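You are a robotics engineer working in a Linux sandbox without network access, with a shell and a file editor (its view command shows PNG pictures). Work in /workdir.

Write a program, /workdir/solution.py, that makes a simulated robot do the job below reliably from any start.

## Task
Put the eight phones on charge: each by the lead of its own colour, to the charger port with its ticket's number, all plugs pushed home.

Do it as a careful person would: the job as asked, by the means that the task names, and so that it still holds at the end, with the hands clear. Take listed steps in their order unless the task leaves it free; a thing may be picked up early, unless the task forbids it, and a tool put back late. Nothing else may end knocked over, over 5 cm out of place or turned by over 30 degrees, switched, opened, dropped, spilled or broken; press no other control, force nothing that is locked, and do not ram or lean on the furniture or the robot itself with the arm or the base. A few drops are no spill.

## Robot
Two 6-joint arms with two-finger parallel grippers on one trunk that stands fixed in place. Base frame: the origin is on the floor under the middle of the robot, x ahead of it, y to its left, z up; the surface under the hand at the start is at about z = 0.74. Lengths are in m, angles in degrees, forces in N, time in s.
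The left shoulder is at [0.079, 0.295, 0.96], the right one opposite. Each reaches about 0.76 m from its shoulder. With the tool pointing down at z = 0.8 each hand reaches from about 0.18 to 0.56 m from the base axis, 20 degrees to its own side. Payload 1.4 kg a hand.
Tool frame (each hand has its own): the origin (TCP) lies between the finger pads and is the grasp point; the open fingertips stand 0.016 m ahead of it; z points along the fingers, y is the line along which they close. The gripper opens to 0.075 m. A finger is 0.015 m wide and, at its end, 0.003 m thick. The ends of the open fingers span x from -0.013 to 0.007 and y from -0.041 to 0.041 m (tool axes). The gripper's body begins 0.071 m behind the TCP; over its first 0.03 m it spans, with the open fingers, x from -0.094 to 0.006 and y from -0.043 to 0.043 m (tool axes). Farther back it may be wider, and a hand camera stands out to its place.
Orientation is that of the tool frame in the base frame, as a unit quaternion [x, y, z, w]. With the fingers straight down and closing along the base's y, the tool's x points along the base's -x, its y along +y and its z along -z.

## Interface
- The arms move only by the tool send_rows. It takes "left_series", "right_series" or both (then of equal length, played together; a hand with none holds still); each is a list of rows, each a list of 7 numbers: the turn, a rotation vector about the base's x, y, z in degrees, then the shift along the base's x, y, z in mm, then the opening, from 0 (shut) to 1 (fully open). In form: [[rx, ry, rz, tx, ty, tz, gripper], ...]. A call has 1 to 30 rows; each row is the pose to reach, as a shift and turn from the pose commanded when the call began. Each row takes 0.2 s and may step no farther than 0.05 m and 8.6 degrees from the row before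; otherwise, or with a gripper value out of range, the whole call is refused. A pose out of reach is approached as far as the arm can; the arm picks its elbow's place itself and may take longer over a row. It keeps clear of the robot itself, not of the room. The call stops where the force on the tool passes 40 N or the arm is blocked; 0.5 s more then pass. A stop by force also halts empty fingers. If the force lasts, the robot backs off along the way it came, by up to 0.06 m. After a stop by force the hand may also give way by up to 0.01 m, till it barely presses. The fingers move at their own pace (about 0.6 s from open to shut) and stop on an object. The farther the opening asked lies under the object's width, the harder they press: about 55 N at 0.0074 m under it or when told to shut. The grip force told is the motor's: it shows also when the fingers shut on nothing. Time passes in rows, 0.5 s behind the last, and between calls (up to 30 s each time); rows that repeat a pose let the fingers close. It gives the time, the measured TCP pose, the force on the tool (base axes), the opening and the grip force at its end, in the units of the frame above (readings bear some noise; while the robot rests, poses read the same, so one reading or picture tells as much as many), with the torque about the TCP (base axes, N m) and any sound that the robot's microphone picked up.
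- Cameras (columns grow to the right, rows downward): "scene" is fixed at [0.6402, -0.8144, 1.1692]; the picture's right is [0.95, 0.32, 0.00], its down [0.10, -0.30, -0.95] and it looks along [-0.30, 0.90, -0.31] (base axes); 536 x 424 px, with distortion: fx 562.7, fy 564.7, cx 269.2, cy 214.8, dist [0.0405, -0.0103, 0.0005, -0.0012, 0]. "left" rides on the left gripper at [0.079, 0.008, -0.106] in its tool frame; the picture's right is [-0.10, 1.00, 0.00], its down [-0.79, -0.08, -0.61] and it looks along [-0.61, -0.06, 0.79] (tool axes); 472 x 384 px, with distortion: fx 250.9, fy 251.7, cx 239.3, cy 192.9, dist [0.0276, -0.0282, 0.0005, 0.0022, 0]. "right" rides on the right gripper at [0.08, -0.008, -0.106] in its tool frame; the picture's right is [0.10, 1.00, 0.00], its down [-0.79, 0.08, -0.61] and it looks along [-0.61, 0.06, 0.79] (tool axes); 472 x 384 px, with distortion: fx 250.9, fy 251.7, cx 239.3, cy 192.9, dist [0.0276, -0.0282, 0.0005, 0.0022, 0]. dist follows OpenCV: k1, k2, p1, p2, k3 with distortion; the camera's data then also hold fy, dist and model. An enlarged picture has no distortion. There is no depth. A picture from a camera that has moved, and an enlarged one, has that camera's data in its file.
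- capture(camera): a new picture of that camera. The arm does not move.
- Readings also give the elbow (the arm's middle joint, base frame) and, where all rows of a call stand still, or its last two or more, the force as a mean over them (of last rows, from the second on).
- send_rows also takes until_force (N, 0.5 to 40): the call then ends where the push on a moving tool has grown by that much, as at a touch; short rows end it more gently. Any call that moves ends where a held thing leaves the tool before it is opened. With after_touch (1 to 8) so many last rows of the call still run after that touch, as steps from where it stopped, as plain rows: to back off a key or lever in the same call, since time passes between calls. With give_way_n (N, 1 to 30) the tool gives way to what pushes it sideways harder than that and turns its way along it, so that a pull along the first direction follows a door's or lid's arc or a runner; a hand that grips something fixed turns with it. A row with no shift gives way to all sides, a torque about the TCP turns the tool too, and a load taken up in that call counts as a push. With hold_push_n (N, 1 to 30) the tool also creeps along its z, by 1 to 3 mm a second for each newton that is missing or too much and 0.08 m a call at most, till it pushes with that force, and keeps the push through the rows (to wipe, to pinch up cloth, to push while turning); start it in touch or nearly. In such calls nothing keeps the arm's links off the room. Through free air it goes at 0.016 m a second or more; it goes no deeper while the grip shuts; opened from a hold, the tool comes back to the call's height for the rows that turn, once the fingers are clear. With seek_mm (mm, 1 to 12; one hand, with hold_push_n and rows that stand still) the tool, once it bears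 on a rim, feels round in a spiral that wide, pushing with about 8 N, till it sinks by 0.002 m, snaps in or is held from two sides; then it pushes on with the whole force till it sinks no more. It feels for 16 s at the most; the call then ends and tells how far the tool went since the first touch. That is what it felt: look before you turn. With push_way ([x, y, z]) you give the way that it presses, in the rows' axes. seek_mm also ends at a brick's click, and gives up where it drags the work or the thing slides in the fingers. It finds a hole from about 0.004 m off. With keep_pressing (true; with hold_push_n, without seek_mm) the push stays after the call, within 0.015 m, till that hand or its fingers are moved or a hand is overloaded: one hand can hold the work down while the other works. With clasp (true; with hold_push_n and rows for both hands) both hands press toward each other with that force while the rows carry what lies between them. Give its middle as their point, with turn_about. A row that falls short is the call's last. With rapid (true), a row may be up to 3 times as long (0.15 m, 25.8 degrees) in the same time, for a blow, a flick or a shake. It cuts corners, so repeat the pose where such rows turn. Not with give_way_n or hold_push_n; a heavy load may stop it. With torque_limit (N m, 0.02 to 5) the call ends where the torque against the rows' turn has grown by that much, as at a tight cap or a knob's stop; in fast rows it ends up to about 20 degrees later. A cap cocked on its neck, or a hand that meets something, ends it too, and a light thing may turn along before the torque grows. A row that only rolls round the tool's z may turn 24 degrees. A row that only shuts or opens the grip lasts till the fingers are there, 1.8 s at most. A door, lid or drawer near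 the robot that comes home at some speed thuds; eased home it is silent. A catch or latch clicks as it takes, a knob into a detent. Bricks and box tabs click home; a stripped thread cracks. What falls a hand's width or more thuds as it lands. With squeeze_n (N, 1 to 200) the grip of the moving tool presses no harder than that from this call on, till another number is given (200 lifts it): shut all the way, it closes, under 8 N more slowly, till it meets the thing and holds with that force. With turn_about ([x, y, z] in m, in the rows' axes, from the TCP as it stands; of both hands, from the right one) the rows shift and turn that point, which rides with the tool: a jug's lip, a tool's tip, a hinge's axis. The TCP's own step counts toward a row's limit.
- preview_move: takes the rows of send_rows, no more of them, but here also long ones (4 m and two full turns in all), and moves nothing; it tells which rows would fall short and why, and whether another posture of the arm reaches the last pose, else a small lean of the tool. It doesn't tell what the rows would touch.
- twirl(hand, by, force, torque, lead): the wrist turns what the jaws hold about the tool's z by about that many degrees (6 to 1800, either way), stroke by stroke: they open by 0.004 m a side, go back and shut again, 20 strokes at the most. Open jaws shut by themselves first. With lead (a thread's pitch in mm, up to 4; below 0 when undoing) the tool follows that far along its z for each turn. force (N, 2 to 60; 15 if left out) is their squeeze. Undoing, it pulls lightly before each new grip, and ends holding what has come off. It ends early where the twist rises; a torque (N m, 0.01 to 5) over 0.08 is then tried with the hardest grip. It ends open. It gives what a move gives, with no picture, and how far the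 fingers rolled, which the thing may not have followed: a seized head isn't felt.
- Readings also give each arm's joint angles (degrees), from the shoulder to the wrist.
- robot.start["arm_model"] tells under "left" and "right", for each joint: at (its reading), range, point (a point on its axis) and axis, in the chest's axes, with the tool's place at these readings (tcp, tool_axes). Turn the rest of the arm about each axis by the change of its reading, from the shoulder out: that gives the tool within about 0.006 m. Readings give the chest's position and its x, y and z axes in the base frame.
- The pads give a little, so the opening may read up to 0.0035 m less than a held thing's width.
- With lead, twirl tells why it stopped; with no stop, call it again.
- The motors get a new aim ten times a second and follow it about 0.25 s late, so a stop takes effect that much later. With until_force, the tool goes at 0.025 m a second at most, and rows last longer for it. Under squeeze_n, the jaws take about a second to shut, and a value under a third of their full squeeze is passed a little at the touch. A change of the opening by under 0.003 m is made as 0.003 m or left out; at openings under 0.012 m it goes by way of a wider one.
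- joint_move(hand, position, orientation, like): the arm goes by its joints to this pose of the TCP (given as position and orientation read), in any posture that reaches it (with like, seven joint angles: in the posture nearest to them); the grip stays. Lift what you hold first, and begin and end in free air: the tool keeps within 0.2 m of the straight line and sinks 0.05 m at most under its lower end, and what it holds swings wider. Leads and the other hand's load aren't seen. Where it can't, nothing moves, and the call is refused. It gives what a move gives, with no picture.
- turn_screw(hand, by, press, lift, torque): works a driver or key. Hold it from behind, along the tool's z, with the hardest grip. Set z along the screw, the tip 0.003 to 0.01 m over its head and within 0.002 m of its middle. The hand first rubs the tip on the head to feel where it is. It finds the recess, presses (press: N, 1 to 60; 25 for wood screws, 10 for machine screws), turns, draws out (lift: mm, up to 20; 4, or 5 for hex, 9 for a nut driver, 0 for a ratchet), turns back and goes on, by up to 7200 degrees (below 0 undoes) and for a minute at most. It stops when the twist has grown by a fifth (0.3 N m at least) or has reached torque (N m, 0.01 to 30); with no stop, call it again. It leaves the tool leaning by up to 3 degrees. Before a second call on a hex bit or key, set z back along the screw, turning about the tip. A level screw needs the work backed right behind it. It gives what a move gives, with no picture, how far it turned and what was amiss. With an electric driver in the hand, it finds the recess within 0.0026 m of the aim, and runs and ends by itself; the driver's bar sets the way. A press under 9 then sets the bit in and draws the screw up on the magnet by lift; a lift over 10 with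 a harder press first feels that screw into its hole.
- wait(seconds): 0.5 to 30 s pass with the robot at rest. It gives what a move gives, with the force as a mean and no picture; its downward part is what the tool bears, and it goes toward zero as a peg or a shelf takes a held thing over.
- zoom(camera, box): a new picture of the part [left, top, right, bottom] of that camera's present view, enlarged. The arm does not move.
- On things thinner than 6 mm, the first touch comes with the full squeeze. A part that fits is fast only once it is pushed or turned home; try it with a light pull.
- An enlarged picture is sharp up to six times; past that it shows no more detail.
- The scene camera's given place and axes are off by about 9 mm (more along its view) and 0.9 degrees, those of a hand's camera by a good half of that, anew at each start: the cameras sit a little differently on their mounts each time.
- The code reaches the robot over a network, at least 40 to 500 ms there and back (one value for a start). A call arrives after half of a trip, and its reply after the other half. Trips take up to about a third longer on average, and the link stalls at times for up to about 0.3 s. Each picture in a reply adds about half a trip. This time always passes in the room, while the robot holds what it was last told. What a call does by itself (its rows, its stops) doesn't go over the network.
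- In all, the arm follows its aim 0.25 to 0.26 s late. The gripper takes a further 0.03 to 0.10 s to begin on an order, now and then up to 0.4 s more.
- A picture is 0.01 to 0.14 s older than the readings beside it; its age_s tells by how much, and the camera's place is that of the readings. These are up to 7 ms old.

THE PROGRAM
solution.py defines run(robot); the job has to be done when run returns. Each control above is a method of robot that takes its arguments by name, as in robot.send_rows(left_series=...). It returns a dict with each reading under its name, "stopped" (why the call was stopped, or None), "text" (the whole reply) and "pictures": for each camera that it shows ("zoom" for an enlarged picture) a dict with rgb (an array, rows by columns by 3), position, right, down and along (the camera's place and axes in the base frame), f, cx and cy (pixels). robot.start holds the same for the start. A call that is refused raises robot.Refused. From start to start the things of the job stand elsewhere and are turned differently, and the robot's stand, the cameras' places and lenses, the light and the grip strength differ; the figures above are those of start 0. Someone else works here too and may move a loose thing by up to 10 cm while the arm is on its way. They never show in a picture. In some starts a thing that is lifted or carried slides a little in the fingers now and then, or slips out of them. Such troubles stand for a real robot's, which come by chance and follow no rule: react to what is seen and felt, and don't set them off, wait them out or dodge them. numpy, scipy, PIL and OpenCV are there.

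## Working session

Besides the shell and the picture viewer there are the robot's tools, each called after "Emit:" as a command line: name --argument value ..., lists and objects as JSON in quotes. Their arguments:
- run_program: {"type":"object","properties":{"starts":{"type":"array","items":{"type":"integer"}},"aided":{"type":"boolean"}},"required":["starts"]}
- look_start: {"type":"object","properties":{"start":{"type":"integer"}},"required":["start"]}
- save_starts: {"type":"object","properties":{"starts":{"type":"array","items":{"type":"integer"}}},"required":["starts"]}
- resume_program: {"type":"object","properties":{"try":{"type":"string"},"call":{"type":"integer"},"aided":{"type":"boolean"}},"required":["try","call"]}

Start 0 reads:
time_s: 0.0
left_position: [0.3325, 0.2153, 0.9689]
left_orientation: [0.001, 1.0, 0.001, 0.003]
left_force: [0.4, -0.8, 1.1]
left_torque: [-0.02, 0.02, 0.0]
left_width: 0.0751
left_grip_force: 0.1
left_joint angles: [15.1, 11.8, 0.0, 93.9, 73.9, 90.2, 15.0]
left_elbow: [0.1322, 0.2811, 1.2181]
right_position: [0.2898, -0.4187, 0.9673]
right_orientation: [0.001, 1.0, -0.005, 0.001]
right_force: [0.4, 0.3, -0.7]
right_torque: [-0.04, -0.01, 0.01]
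right_width: 0.0751
right_grip_force: 0.1
right_joint angles: [-23.2, 5.5, 0.0, 101.7, 72.5, 90.5, -23.0]
right_elbow: [0.102, -0.3179, 1.223]
chest position: [-0.0002, 0.0001, 0.9598]
chest axes: [[1.0, 0.0, 0.0], [0.0, 1.0, 0.0], [0.0, 0.0, 1.0]]
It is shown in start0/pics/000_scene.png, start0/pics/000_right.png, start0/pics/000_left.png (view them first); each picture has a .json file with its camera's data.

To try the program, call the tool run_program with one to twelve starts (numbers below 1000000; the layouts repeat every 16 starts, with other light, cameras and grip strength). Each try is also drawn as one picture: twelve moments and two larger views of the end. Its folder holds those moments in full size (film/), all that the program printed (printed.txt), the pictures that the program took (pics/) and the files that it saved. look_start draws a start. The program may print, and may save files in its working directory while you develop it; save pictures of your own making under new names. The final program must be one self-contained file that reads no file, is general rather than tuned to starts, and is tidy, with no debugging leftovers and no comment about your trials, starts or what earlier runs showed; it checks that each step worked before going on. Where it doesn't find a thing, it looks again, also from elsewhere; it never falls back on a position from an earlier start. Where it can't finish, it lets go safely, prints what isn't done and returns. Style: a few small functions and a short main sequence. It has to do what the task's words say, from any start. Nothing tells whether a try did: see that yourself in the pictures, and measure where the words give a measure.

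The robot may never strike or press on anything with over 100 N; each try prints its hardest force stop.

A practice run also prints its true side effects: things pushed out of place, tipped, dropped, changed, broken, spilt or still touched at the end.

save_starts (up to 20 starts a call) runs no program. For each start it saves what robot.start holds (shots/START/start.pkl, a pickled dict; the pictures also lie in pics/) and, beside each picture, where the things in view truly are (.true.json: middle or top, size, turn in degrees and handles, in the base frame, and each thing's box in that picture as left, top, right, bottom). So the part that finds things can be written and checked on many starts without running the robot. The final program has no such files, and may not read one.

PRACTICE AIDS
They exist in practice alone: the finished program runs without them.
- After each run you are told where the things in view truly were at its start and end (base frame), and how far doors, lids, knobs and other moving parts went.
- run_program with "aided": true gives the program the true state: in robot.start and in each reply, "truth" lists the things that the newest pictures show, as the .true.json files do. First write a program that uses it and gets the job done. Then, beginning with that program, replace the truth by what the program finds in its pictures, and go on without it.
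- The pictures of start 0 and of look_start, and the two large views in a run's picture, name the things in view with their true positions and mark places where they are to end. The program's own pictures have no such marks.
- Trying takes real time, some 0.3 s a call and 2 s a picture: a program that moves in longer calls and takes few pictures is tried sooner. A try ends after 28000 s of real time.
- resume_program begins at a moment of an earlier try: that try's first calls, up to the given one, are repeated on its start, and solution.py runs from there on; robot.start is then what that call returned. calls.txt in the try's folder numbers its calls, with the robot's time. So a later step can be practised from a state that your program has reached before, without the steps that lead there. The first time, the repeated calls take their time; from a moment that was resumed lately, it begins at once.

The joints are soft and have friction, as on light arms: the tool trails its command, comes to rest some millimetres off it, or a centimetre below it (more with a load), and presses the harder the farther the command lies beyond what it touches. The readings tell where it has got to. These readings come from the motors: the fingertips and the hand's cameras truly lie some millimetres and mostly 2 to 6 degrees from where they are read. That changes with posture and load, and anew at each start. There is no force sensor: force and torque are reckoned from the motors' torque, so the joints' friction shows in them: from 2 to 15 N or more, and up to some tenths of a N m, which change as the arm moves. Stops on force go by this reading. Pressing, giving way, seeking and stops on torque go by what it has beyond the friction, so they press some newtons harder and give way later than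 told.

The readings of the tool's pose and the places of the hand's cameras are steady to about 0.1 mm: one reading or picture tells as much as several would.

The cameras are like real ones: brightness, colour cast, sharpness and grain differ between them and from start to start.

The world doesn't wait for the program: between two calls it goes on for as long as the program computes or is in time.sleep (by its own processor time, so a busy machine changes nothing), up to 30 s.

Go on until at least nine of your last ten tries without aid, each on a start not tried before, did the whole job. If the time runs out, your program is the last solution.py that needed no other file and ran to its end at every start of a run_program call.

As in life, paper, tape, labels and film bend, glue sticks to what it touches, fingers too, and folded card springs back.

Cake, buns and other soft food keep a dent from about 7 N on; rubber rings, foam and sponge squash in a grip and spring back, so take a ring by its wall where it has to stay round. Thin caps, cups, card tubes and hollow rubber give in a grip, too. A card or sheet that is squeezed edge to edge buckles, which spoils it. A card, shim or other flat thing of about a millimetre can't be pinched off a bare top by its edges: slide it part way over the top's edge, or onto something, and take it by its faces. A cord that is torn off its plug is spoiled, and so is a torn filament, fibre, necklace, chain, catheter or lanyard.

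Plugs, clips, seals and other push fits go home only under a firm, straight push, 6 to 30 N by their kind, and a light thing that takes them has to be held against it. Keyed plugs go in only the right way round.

```bash
cd /workdir; ls -laR . | head -50; cat start0/pics/*.json; nproc; free -g; python3 -c "import cv2, scipy, numpy; print(cv2.__version__, scipy.__version__, numpy.__version__)"; pip list 2>/dev/null
```

```text
.:
total 16
drwxr-xr-x  4 agent agent 4096 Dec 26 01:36 .
drwxr-xr-x 22 root  root  4096 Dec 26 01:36 ..
drwxr-xr-x  2 agent agent 4096 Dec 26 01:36 pics
drwxr-xr-x  3 agent agent 4096 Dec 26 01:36 start0

./pics:
total 8
drwxr-xr-x 2 agent agent 4096 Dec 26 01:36 .
drwxr-xr-x 4 agent agent 4096 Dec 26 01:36 ..

./start0:
total 12
drwxr-xr-x 3 agent agent 4096 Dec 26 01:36 .
drwxr-xr-x 4 agent agent 4096 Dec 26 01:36 ..
drwxr-xr-x 2 agent agent 4096 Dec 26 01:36 pics

./start0/pics:
total 856
drwxr-xr-x 2 agent agent   4096 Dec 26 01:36 .
drwxr-xr-x 3 agent agent   4096 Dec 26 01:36 ..
-rw-r--r-- 1 agent agent    277 Jan  1  1970 000_left.json
-rw-r--r-- 1 agent agent 265152 Jan  1  1970 000_left.png
-rw-r--r-- 1 agent agent    278 Jan  1  1970 000_right.json
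-rw-r--r-- 1 agent agent 217384 Jan  1  1970 000_right.png
-rw-r--r-- 1 agent agent    277 Jan  1  1970 000_scene.json
-rw-r--r-- 1 agent agent 368442 Jan  1  1970 000_scene.png
{"position": [0.2523, 0.2222, 1.0755], "right": [0.0984, 0.9951, 0.0016], "down": [0.7829, -0.0784, 0.6172], "along": [0.6143, -0.0595, -0.7868], "f": 250.9, "cx": 239.3, "cy": 192.9, "fy": 251.7, "dist": [0.0276, -0.0282, 0.0005, 0.0022, 0], "model": "radial", "age_s": 0.047}{"position": [0.2107, -0.4242, 1.0745], "right": [-0.0963, 0.9953, -0.0109], "down": [0.7861, 0.0828, 0.6125], "along": [0.6106, 0.0504, -0.7904], "f": 250.9, "cx": 239.3, "cy": 192.9, "fy": 251.7, "dist": [0.0276, -0.0282, 0.0005, 0.0022, 0], "model": "radial", "age_s": 0.025}{"position": [0.6402, -0.8144, 1.1692], "right": [0.9488, 0.3159, 0.0], "down": [0.0984, -0.2956, -0.9502], "along": [-0.3002, 0.9016, -0.3115], "f": 562.7, "cx": 269.2, "cy": 214.8, "fy": 564.7, "dist": [0.0405, -0.0103, 0.0005, -0.0012, 0], "model": "radial", "age_s": 0.049}2
               total        used        free      shared  buff/cache   available
Mem:               3           0           3           0           0           3
Swap:              0           0           0
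4.12.0 1.16.1 2.3.5
```

View /workdir/start0/pics/000_scene.png

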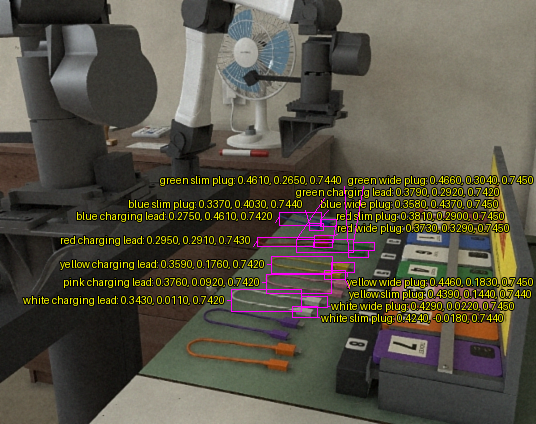

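View /workdir/start0/pics/000_right.png

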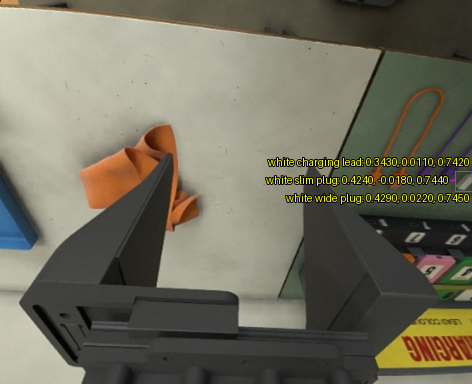

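View /workdir/start0/pics/000_left.png

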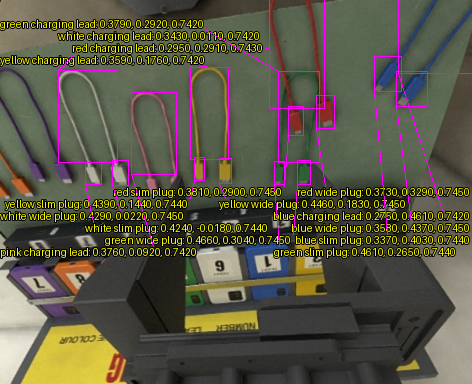

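Emit:
save_starts --starts '[0,1,2,3,4,5,6,7,8,9,10,11,12,13,14,15]'

```text
shots/0: start.pkl, pics/000_scene.true.json, pics/000_right.true.json, pics/000_left.true.json
shots/1: start.pkl, pics/000_scene.true.json, pics/000_right.true.json, pics/000_left.true.json
shots/2: start.pkl, pics/000_scene.true.json, pics/000_right.true.json, pics/000_left.true.json
shots/3: start.pkl, pics/000_scene.true.json, pics/000_right.true.json, pics/000_left.true.json
shots/4: start.pkl, pics/000_scene.true.json, pics/000_right.true.json, pics/000_left.true.json
shots/5: start.pkl, pics/000_scene.true.json, pics/000_right.true.json, pics/000_left.true.json
shots/6: start.pkl, pics/000_scene.true.json, pics/000_right.true.json, pics/000_left.true.json
shots/7: start.pkl, pics/000_scene.true.json, pics/000_right.true.json, pics/000_left.true.json
shots/8: start.pkl, pics/000_scene.true.json, pics/000_right.true.json, pics/000_left.true.json
shots/9: start.pkl, pics/000_scene.true.json, pics/000_right.true.json, pics/000_left.true.json
shots/10: start.pkl, pics/000_scene.true.json, pics/000_right.true.json, pics/000_left.true.json
shots/11: start.pkl, pics/000_scene.true.json, pics/000_right.true.json, pics/000_left.true.json
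shots/12: start.pkl, pics/000_scene.true.json, pics/000_right.true.json, pics/000_left.true.json
shots/13: start.pkl, pics/000_scene.true.json, pics/000_right.true.json, pics/000_left.true.json
shots/14: start.pkl, pics/000_scene.true.json, pics/000_right.true.json, pics/000_left.true.json
shots/15: start.pkl, pics/000_scene.true.json, pics/000_right.true.json, pics/000_left.true.json
```

Emit:
look_start --start 1

```text
time_s: 0.0
left_position: [0.2991, 0.1502, 0.969]
left_orientation: [0.002, 1.0, 0.001, 0.002]
left_force: [-0.3, 0.4, -0.2]
left_torque: [-0.01, -0.01, 0.04]
left_width: 0.0751
left_grip_force: 0.0
left_joint angles: [28.0, 10.4, 0.0, 95.6, 73.8, 90.2, 27.8]
left_elbow: [0.1202, 0.2681, 1.2199]
right_position: [0.266, -0.0635, 0.9693]
right_orientation: [-0.001, 1.0, 0.001, 0.001]
right_force: [-0.5, 0.3, -0.7]
right_torque: [-0.04, 0.0, 0.02]
right_width: 0.0751
right_grip_force: 0.1
right_joint angles: [43.4, 15.7, 0.0, 89.0, 75.1, 90.0, 43.3]
right_elbow: [0.126, -0.2368, 1.2141]
chest position: [-0.0, -0.0001, 0.96]
chest axes: [[1.0, 0.0, 0.0], [0.0, 1.0, 0.0], [0.0, 0.0, 1.0]]
pictures: runs/002_start1/pics/000_scene.png, runs/002_start1/pics/000_right.png, runs/002_start1/pics/000_left.png
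```

```bash
cd /workdir; ls -R shots/0; python3 -c "
import pickle
d=pickle.load(open('shots/0/start.pkl','rb'))
for k,v in d.items():
    if k=='pictures':
        for c,p in v.items(): print(c,{a:(b if a!='rgb' else b.shape) for a,b in p.items()})
    else: print(k,repr(v))
"; for c in scene left right; do echo $c; cat shots/0/pics/000_$c.true.json; echo; done
```

```text
shots/0:
pics
start.pkl

shots/0/pics:
000_left.json
000_left.png
000_left.true.json
000_right.json
000_right.png
000_right.true.json
000_scene.json
000_scene.png
000_scene.true.json
stopped None
text 'time_s: 0.0\nleft_position: [0.3325, 0.2153, 0.9689]\nleft_orientation: [0.001, 1.0, 0.001, 0.003]\nleft_force: [0.4, -0.8, 1.1]\nleft_torque: [-0.02, 0.02, 0.0]\nleft_width: 0.0751\nleft_grip_force: 0.1\nleft_joint angles: [15.1, 11.8, 0.0, 93.9, 73.9, 90.2, 15.0]\nleft_elbow: [0.1322, 0.2811, 1.2181]\nright_position: [0.2898, -0.4187, 0.9673]\nright_orientation: [0.001, 1.0, -0.005, 0.001]\nright_force: [0.4, 0.3, -0.7]\nright_torque: [-0.04, -0.01, 0.01]\nright_width: 0.0751\nright_grip_force: 0.1\nright_joint angles: [-23.2, 5.5, 0.0, 101.7, 72.5, 90.5, -23.0]\nright_elbow: [0.102, -0.3179, 1.223]\nchest position: [-0.0002, 0.0001, 0.9598]\nchest axes: [[1.0, 0.0, 0.0], [0.0, 1.0, 0.0], [0.0, 0.0, 1.0]]'
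time_s 0.0
left_position [0.3325, 0.2153, 0.9689]
left_orientation [0.001, 1.0, 0.001, 0.003]
left_force [0.4, -0.8, 1.1]
left_torque [-0.02, 0.02, 0.0]
left_width 0.0751
left_grip_force 0.1
left_joint angles [15.1, 11.8, 0.0, 93.9, 73.9, 90.2, 15.0]
left_elbow [0.1322, 0.2811, 1.2181]
right_position [0.2898, -0.4187, 0.9673]
right_orientation [0.001, 1.0, -0.005, 0.001]
right_force [0.4, 0.3, -0.7]
right_torque [-0.04, -0.01, 0.01]
right_width 0.0751
right_grip_force 0.1
right_joint angles [-23.2, 5.5, 0.0, 101.7, 72.5, 90.5, -23.0]
right_elbow [0.102, -0.3179, 1.223]
chest position [-0.0002, 0.0001, 0.9598]
chest axes [[1.0, 0.0, 0.0], [0.0, 1.0, 0.0], [0.0, 0.0, 1.0]]
scene {'position': array([ 0.6402, -0.8144,  1.1692]), 'right': array([0.9488, 0.3159, 0.    ]), 'down': array([ 0.0984, -0.2956, -0.9502]), 'along': array([-0.3002,  0.9016, -0.3115]), 'f': 562.7, 'cx': 269.2, 'cy': 214.8, 'fy': 564.7, 'dist': array([ 0.0405, -0.0103,  0.0005, -0.0012,  0.    ]), 'model': 'radial', 'age_s': 0.049, 'rgb': (424, 536, 3)}
right {'position': array([ 0.2107, -0.4242,  1.0745]), 'right': array([-0.0963,  0.9953, -0.0109]), 'down': array([0.7861, 0.0828, 0.6125]), 'along': array([ 0.6106,  0.0504, -0.7904]), 'f': 250.9, 'cx': 239.3, 'cy': 192.9, 'fy': 251.7, 'dist': array([ 0.0276, -0.0282,  0.0005,  0.0022,  0.    ]), 'model': 'radial', 'age_s': 0.025, 'rgb': (384, 472, 3)}
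left {'position': array([0.2523, 0.2222, 1.0755]), 'right': array([0.0984, 0.9951, 0.0016]), 'down': array([ 0.7829, -0.0784,  0.6172]), 'along': array([ 0.6143, -0.0595, -0.7868]), 'f': 250.9, 'cx': 239.3, 'cy': 192.9, 'fy': 251.7, 'dist': array([ 0.0276, -0.0282,  0.0005,  0.0022,  0.    ]), 'model': 'radial', 'age_s': 0.047, 'rgb': (384, 472, 3)}
arm_model {'left': {'at': [15.12, 11.84, 0.0, 93.93, 73.9, 90.2, 14.98], 'range': [[-148.0, 173.0], [-88.0, 118.0], [0.0, 0.0], [2.0, 175.0], [-88.0, 88.0], [2.0, 178.0], [-118.0, 118.0]], 'point': [[0.06, 0.3, -0.0409], [0.0793, 0.2948, 0.0], [0.0793, 0.2948, 0.0], [0.1316, 0.2806, 0.2584], [0.3749, 0.2149, 0.2496], [0.4135, 0.2045, 0.1758], [0.3756, 0.2149, 0.1403]], 'axis': [[0.0, 0.0, -1.0], [0.2608, 0.9654, 0.0], [0.0, 0.0, 0.0], [0.2608, 0.9654, 0.0], [0.2608, 0.9654, 0.0], [0.9654, -0.2608, 0.0058], [-0.0065, -0.0018, 1.0]], 'slides': [False, False, False, False, False, False, False], 'tcp': [0.3325, 0.2152, 0.009], 'tool_axes': [[-1.0, 0.0023, -0.0065], [0.0023, 1.0, 0.0018], [0.0065, 0.0018, -1.0]]}, 'right': {'at': [-23.17, 5.51, 0.0, 101.69, 72.47, 90.49, -23.02], 'range': [[-148.0, 173.0], [-88.0, 118.0], [0.0, 0.0], [2.0, 175.0], [-88.0, 88.0], [2.0, 178.0], [-118.0, 118.0]], 'point': [[0.06, -0.3, -0.0409], [0.0784, -0.3078, 0.0], [0.0784, -0.3078, 0.0], [0.1017, -0.3178, 0.2628], [0.3332, -0.4169, 0.2477], [0.3699, -0.4326, 0.1739], [0.3336, -0.4174, 0.1384]], 'axis': [[0.0, 0.0, 1.0], [0.3934, 0.9194, 0.0], [0.0, 0.0, 0.0], [0.3934, 0.9194, 0.0], [0.3934, 0.9194, 0.0], [-0.9194, 0.3934, -0.0059], [0.0021, -0.0102, -0.9999]], 'slides': [False, False, False, False, False, False, False], 'tcp': [0.2899, -0.4187, 0.0073], 'tool_axes': [[-1.0, 0.0025, -0.0021], [0.0025, 0.9999, -0.0102], [0.0021, -0.0102, -0.9999]]}}
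scene
{"time_s": 0.0, "things": [{"name": "red charging lead", "centre": [0.295, 0.291, 0.743], "corners": [[0.242, 0.293, 0.742], [0.248, 0.265, 0.742], [0.362, 0.286, 0.746], [0.353, 0.324, 0.745]], "top_z": 0.746, "box": [257, 237, 314, 246]}, {"name": "red wide plug", "centre": [0.373, 0.329, 0.745], "size": [0.017, 0.01, 0.043], "yaw": -77.0, "tilt": 90, "foot_top_z": [0.74, 0.749], "box": [314, 235, 333, 242]}, {"name": "red slim plug", "centre": [0.381, 0.29, 0.745], "size": [0.013, 0.008, 0.04], "yaw": -77.0, "tilt": 88, "foot_top_z": [0.74, 0.75], "box": [313, 242, 332, 247]}, {"name": "yellow charging lead", "centre": [0.359, 0.176, 0.742], "corners": [[0.309, 0.167, 0.742], [0.42, 0.147, 0.744], [0.426, 0.186, 0.745], [0.311, 0.198, 0.742]], "top_z": 0.745, "box": [271, 256, 332, 273]}, {"name": "yellow wide plug", "centre": [0.446, 0.183, 0.745], "size": [0.017, 0.01, 0.043], "yaw": -99.0, "tilt": 90, "foot_top_z": [0.74, 0.749], "box": [331, 262, 354, 272]}, {"name": "yellow slim plug", "centre": [0.439, 0.144, 0.744], "size": [0.013, 0.008, 0.04], "yaw": -99.0, "tilt": 90, "foot_top_z": [0.74, 0.748], "box": [324, 270, 345, 279]}, {"name": "blue charging lead", "centre": [0.275, 0.461, 0.742], "corners": [[0.226, 0.475, 0.741], [0.32, 0.412, 0.744], [0.34, 0.447, 0.745], [0.241, 0.5, 0.742]], "top_z": 0.745, "box": [279, 212, 321, 225]}, {"name": "blue wide plug", "centre": [0.358, 0.437, 0.745], "size": [0.017, 0.01, 0.043], "yaw": -120.0, "tilt": 90, "foot_top_z": [0.74, 0.749], "box": [320, 219, 336, 226]}, {"name": "blue slim plug", "centre": [0.337, 0.403, 0.744], "size": [0.013, 0.008, 0.04], "yaw": -120.0, "tilt": 90, "foot_top_z": [0.74, 0.748], "box": [309, 223, 323, 230]}, {"name": "white charging lead", "centre": [0.343, 0.011, 0.742], "corners":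 [[0.291, 0.002, 0.742], [0.405, -0.016, 0.744], [0.409, 0.024, 0.745], [0.292, 0.031, 0.742]], "top_z": 0.745, "box": [231, 289, 301, 311]}, {"name": "white wide plug", "centre": [0.429, 0.022, 0.745], "size": [0.017, 0.01, 0.043], "yaw": -96.0, "tilt": 90, "foot_top_z": [0.74, 0.749], "box": [301, 296, 327, 307]}, {"name": "white slim plug", "centre": [0.424, -0.018, 0.744], "size": [0.013, 0.008, 0.04], "yaw": -96.0, "tilt": 90, "foot_top_z": [0.74, 0.748], "box": [292, 306, 317, 317]}, {"name": "green charging lead", "centre": [0.379, 0.292, 0.742], "corners": [[0.328, 0.283, 0.742], [0.442, 0.266, 0.744], [0.445, 0.306, 0.745], [0.328, 0.312, 0.742]], "top_z": 0.745, "box": [296, 239, 353, 252]}, {"name": "green wide plug", "centre": [0.466, 0.304, 0.745], "size": [0.017, 0.01, 0.043], "yaw": -95.0, "tilt": 90, "foot_top_z": [0.74, 0.749], "box": [353, 242, 374, 250]}, {"name": "green slim plug", "centre": [0.461, 0.265, 0.744], "size": [0.013, 0.008, 0.04], "yaw": -95.0, "tilt": 90, "foot_top_z": [0.74, 0.748], "box": [348, 250, 368, 257]}, {"name": "pink charging lead", "centre": [0.376, 0.092, 0.742], "corners": [[0.328, 0.081, 0.742], [0.438, 0.066, 0.744], [0.441, 0.106, 0.745], [0.329, 0.113, 0.742]], "top_z": 0.745, "box": [266, 274, 331, 293]}]}
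left
{"time_s": 0.0, "things": [{"name": "red charging lead", "centre": [0.295, 0.291, 0.743], "corners": [[0.242, 0.293, 0.742], [0.248, 0.265, 0.742], [0.362, 0.286, 0.746], [0.353, 0.324, 0.745]], "top_z": 0.746, "box": [269, -10, 324, 108]}, {"name": "red wide plug", "centre": [0.373, 0.329, 0.745], "size": [0.017, 0.01, 0.043], "yaw": -77.0, "tilt": 90, "foot_top_z": [0.74, 0.749], "box": [316, 95, 334, 128]}, {"name": "red slim plug", "centre": [0.381, 0.29, 0.745], "size": [0.013, 0.008, 0.04], "yaw": -77.0, "tilt": 88, "foot_top_z": [0.74, 0.75], "box": [288, 106, 303, 135]}, {"name": "yellow charging lead", "centre": [0.359, 0.176, 0.742], "corners": [[0.309, 0.167, 0.742], [0.42, 0.147, 0.744], [0.426, 0.186, 0.745], [0.311, 0.198, 0.742]], "top_z": 0.745, "box": [190, 67, 228, 159]}, {"name": "yellow wide plug", "centre": [0.446, 0.183, 0.745], "size": [0.017, 0.01, 0.043], "yaw": -99.0, "tilt": 90, "foot_top_z": [0.74, 0.749], "box": [219, 158, 231, 183]}, {"name": "yellow slim plug", "centre": [0.439, 0.144, 0.744], "size": [0.013, 0.008, 0.04], "yaw": -99.0, "tilt": 90, "foot_top_z": [0.74, 0.748], "box": [194, 157, 204, 180]}, {"name": "blue charging lead", "centre": [0.275, 0.461, 0.742], "corners": [[0.226, 0.475, 0.741], [0.32, 0.412, 0.744], [0.34, 0.447, 0.745], [0.241, 0.5, 0.742]], "top_z": 0.745, "box": [398, -9, 487, 73]}, {"name": "blue wide plug", "centre": [0.358, 0.437, 0.745], "size": [0.017, 0.01, 0.043], "yaw": -120.0, "tilt": 90, "foot_top_z": [0.74, 0.749], "box": [396, 71, 427, 106]}, {"name": "blue slim plug", "centre": [0.337, 0.403, 0.744], "size": [0.013, 0.008, 0.04], "yaw": -120.0, "tilt": 90, "foot_top_z": [0.74, 0.748], "box": [374, 56, 401, 91]}, {"name": "white charging lead", "centre": [0.343, 0.011, 0.742], "corners": [[0.291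, 0.002, 0.742], [0.405, -0.016, 0.744], [0.409, 0.024, 0.745], [0.292, 0.031, 0.742]], "top_z": 0.745, "box": [58, 70, 117, 162]}, {"name": "white wide plug", "centre": [0.429, 0.022, 0.745], "size": [0.017, 0.01, 0.043], "yaw": -96.0, "tilt": 90, "foot_top_z": [0.74, 0.749], "box": [112, 160, 128, 185]}, {"name": "white slim plug", "centre": [0.424, -0.018, 0.744], "size": [0.013, 0.008, 0.04], "yaw": -96.0, "tilt": 90, "foot_top_z": [0.74, 0.748], "box": [85, 162, 101, 184]}, {"name": "green charging lead", "centre": [0.379, 0.292, 0.742], "corners": [[0.328, 0.283, 0.742], [0.442, 0.266, 0.744], [0.445, 0.306, 0.745], [0.328, 0.312, 0.742]], "top_z": 0.745, "box": [278, 71, 319, 162]}, {"name": "green wide plug", "centre": [0.466, 0.304, 0.745], "size": [0.017, 0.01, 0.043], "yaw": -95.0, "tilt": 90, "foot_top_z": [0.74, 0.749], "box": [297, 160, 310, 184]}, {"name": "green slim plug", "centre": [0.461, 0.265, 0.744], "size": [0.013, 0.008, 0.04], "yaw": -95.0, "tilt": 90, "foot_top_z": [0.74, 0.748], "box": [274, 161, 284, 184]}, {"name": "pink charging lead", "centre": [0.376, 0.092, 0.742], "corners": [[0.328, 0.081, 0.742], [0.438, 0.066, 0.744], [0.441, 0.106, 0.745], [0.329, 0.113, 0.742]], "top_z": 0.745, "box": [131, 92, 176, 174]}]}
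right
{"time_s": 0.0, "things": [{"name": "red charging lead", "centre": [0.295, 0.291, 0.743], "corners": [[0.242, 0.293, 0.742], [0.248, 0.265, 0.742], [0.362, 0.286, 0.746], [0.353, 0.324, 0.745]], "top_z": 0.746}, {"name": "red wide plug", "centre": [0.373, 0.329, 0.745], "size": [0.017, 0.01, 0.043], "yaw": -77.0, "tilt": 90, "foot_top_z": [0.74, 0.749]}, {"name": "red slim plug", "centre": [0.381, 0.29, 0.745], "size": [0.013, 0.008, 0.04], "yaw": -77.0, "tilt": 88, "foot_top_z": [0.74, 0.75]}, {"name": "yellow charging lead", "centre": [0.359, 0.176, 0.742], "corners": [[0.309, 0.167, 0.742], [0.42, 0.147, 0.744], [0.426, 0.186, 0.745], [0.311, 0.198, 0.742]], "top_z": 0.745}, {"name": "yellow wide plug", "centre": [0.446, 0.183, 0.745], "size": [0.017, 0.01, 0.043], "yaw": -99.0, "tilt": 90, "foot_top_z": [0.74, 0.749]}, {"name": "yellow slim plug", "centre": [0.439, 0.144, 0.744], "size": [0.013, 0.008, 0.04], "yaw": -99.0, "tilt": 90, "foot_top_z": [0.74, 0.748]}, {"name": "blue charging lead", "centre": [0.275, 0.461, 0.742], "corners": [[0.226, 0.475, 0.741], [0.32, 0.412, 0.744], [0.34, 0.447, 0.745], [0.241, 0.5, 0.742]], "top_z": 0.745}, {"name": "blue wide plug", "centre": [0.358, 0.437, 0.745], "size": [0.017, 0.01, 0.043], "yaw": -120.0, "tilt": 90, "foot_top_z": [0.74, 0.749]}, {"name": "blue slim plug", "centre": [0.337, 0.403, 0.744], "size": [0.013, 0.008, 0.04], "yaw": -120.0, "tilt": 90, "foot_top_z": [0.74, 0.748]}, {"name": "white charging lead", "centre": [0.343, 0.011, 0.742], "corners": [[0.291, 0.002, 0.742], [0.405, -0.016, 0.744], [0.409, 0.024, 0.745], [0.292, 0.031, 0.742]], "top_z": 0.745, "box": [475, 154, 489, 172]}, {"name": "white wide plug", "centre": [0.429, 0.022, 0.745], "size": [0.017, 0.01, 0.043], "yaw": -96.0, "tilt": 90, "foot_top_z":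 [0.74, 0.749], "box": [472, 178, 489, 196]}, {"name": "white slim plug", "centre": [0.424, -0.018, 0.744], "size": [0.013, 0.008, 0.04], "yaw": -96.0, "tilt": 90, "foot_top_z": [0.74, 0.748], "box": [455, 171, 477, 191]}, {"name": "green charging lead", "centre": [0.379, 0.292, 0.742], "corners": [[0.328, 0.283, 0.742], [0.442, 0.266, 0.744], [0.445, 0.306, 0.745], [0.328, 0.312, 0.742]], "top_z": 0.745}, {"name": "green wide plug", "centre": [0.466, 0.304, 0.745], "size": [0.017, 0.01, 0.043], "yaw": -95.0, "tilt": 90, "foot_top_z": [0.74, 0.749]}, {"name": "green slim plug", "centre": [0.461, 0.265, 0.744], "size": [0.013, 0.008, 0.04], "yaw": -95.0, "tilt": 90, "foot_top_z": [0.74, 0.748]}, {"name": "pink charging lead", "centre": [0.376, 0.092, 0.742], "corners": [[0.328, 0.081, 0.742], [0.438, 0.066, 0.744], [0.441, 0.106, 0.745], [0.329, 0.113, 0.742]], "top_z": 0.745}]}
```

View /workdir/runs/002_start1/pics/000_scene.png

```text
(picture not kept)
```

```bash
cd /workdir; mkdir -p v; cat > mont.py <<'E'
import pickle,cv2,numpy as np
for cam in ['scene','left','right']:
  for part in range(2):
    ims=[]
    for s in range(8*part,8*part+8):
        d=pickle.load(open(f'shots/{s}/start.pkl','rb'))
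        im=d['pictures'][cam]['rgb'][:,:,::-1].copy()
        cv2.putText(im,str(s),(5,25),0,0.9,(0,255,255),2)
        ims.append(im)
    H=max(i.shape[0] for i in ims);W=max(i.shape[1] for i in ims)
    ims=[cv2.copyMakeBorder(i,0,H-i.shape[0],0,W-i.shape[1],0) for i in ims]
    cv2.imwrite(f'v/m_{cam}{part}.png',np.vstack([np.hstack(ims[:4]),np.hstack(ims[4:])]))
for s in range(16):
    d=pickle.load(open(f'shots/{s}/start.pkl','rb'))
    print(s,d['left_position'],d['right_position'],[(c,p['rgb'].shape[:2],p['f']) for c,p in d['pictures'].items()],d['pictures']['scene']['position'], d['chest position'] if 'chest position' in d else '')
E
python3 mont.py
```

```text
0 [0.3325, 0.2153, 0.9689] [0.2898, -0.4187, 0.9673] [('scene', (424, 536), 562.7), ('right', (384, 472), 250.9), ('left', (384, 472), 250.9)] [ 0.6402 -0.8144  1.1692] [-0.0002, 0.0001, 0.9598]
1 [0.2991, 0.1502, 0.969] [0.266, -0.0635, 0.9693] [('scene', (424, 536), 486.4), ('right', (384, 472), 250.9), ('left', (384, 472), 250.9)] [ 0.4541 -0.7327  1.1424] [-0.0, -0.0001, 0.96]
2 [0.2934, 0.1587, 1.0308] [0.3076, -0.1298, 0.9695] [('scene', (424, 536), 489.0), ('right', (384, 472), 250.9), ('left', (384, 472), 250.9)] [ 0.4204 -0.7316  1.1372] [-0.0001, -0.0, 0.96]
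3 [0.2845, 0.1758, 1.0111] [0.271, -0.0363, 0.9974] [('scene', (424, 536), 479.7), ('right', (384, 472), 250.9), ('left', (384, 472), 250.9)] [ 0.4353 -0.6397  1.2056] [0.0, -0.0001, 0.9599]
4 [0.3271, 0.2221, 0.969] [0.3093, -0.1231, 0.9697] [('scene', (424, 536), 476.2), ('right', (384, 472), 250.9), ('left', (384, 472), 250.9)] [ 0.5352 -0.6768  1.1534] [-0.0001, 0.0001, 0.9599]
5 [0.2906, 0.164, 1.0247] [0.2662, -0.0622, 0.9695] [('scene', (424, 536), 469.2), ('right', (384, 472), 250.9), ('left', (384, 472), 250.9)] [0.2382 0.7912 1.3261] [0.0, -0.0001, 0.9599]
6 [0.3006, 0.1449, 0.9694] [0.2585, -0.0884, 0.999] [('scene', (424, 536), 489.4), ('right', (384, 472), 250.9), ('left', (384, 472), 250.9)] [ 0.4278 -0.7393  1.1169] [0.0001, 0.0, 0.9599]
7 [0.3267, 0.2195, 0.9693] [0.2645, -0.0678, 0.9693] [('scene', (424, 536), 470.3), ('right', (384, 472), 250.9), ('left', (384, 472), 250.9)] [ 0.4893 -0.6728  1.2136] [0.0002, -0.0001, 0.96]
8 [0.2981, 0.1518, 0.9695] [0.2664, -0.0644, 0.9979] [('scene', (424, 536), 562.7), ('right', (384, 472), 250.9), ('left', (384, 472), 250.9)] [ 0.664  -0.3953  1.496 ] [-0.0, -0.0001, 0.96]
9 [0.3008, 0.2565, 1.0086] [0.2731, 0.0005, 0.9695] [('scene', (424, 536), 493.2), ('right', (384, 472), 250.9), ('left', (384, 472), 250.9)] [ 0.5736 -0.5639  1.1363] [-0.0002, 0.0001, 0.96]
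10 [0.3359, 0.2075, 0.969] [0.255, -0.0976, 1.0137] [('scene', (424, 536), 482.3), ('right', (384, 472), 250.9), ('left', (384, 472), 250.9)] [ 0.7011 -0.6513  1.1311] [-0.0001, 0.0001, 0.9599]
11 [0.296, 0.1533, 1.0146] [0.311, -0.1233, 0.9917] [('scene', (424, 536), 474.1), ('right', (384, 472), 250.9), ('left', (384, 472), 250.9)] [ 0.6512 -0.6822  1.1574] [-0.0001, 0.0001, 0.96]
12 [0.2521, 0.1064, 1.0231] [0.2664, -0.0606, 0.9694] [('scene', (424, 536), 507.2), ('right', (384, 472), 250.9), ('left', (384, 472), 250.9)] [0.2794 0.7546 1.3922] [-0.0, 0.0002, 0.9599]
13 [0.3495, 0.1837, 0.9691] [0.3205, -0.0932, 0.9694] [('scene', (424, 536), 483.1), ('right', (384, 472), 250.9), ('left', (384, 472), 250.9)] [ 0.6427 -0.6323  1.1365] [0.0001, -0.0001, 0.96]
14 [0.307, 0.1314, 0.9943] [0.3184, -0.1006, 0.9697] [('scene', (424, 536), 508.2), ('right', (384, 472), 250.9), ('left', (384, 472), 250.9)] [ 0.4443 -0.7056  1.0719] [0.0, 0.0, 0.9601]
15 [0.3025, 0.1417, 0.9694] [0.2644, -0.0689, 0.9692] [('scene', (424, 536), 482.2), ('right', (384, 472), 250.9), ('left', (384, 472), 250.9)] [ 0.5272 -0.6776  1.2216] [0.0001, 0.0, 0.96]
```

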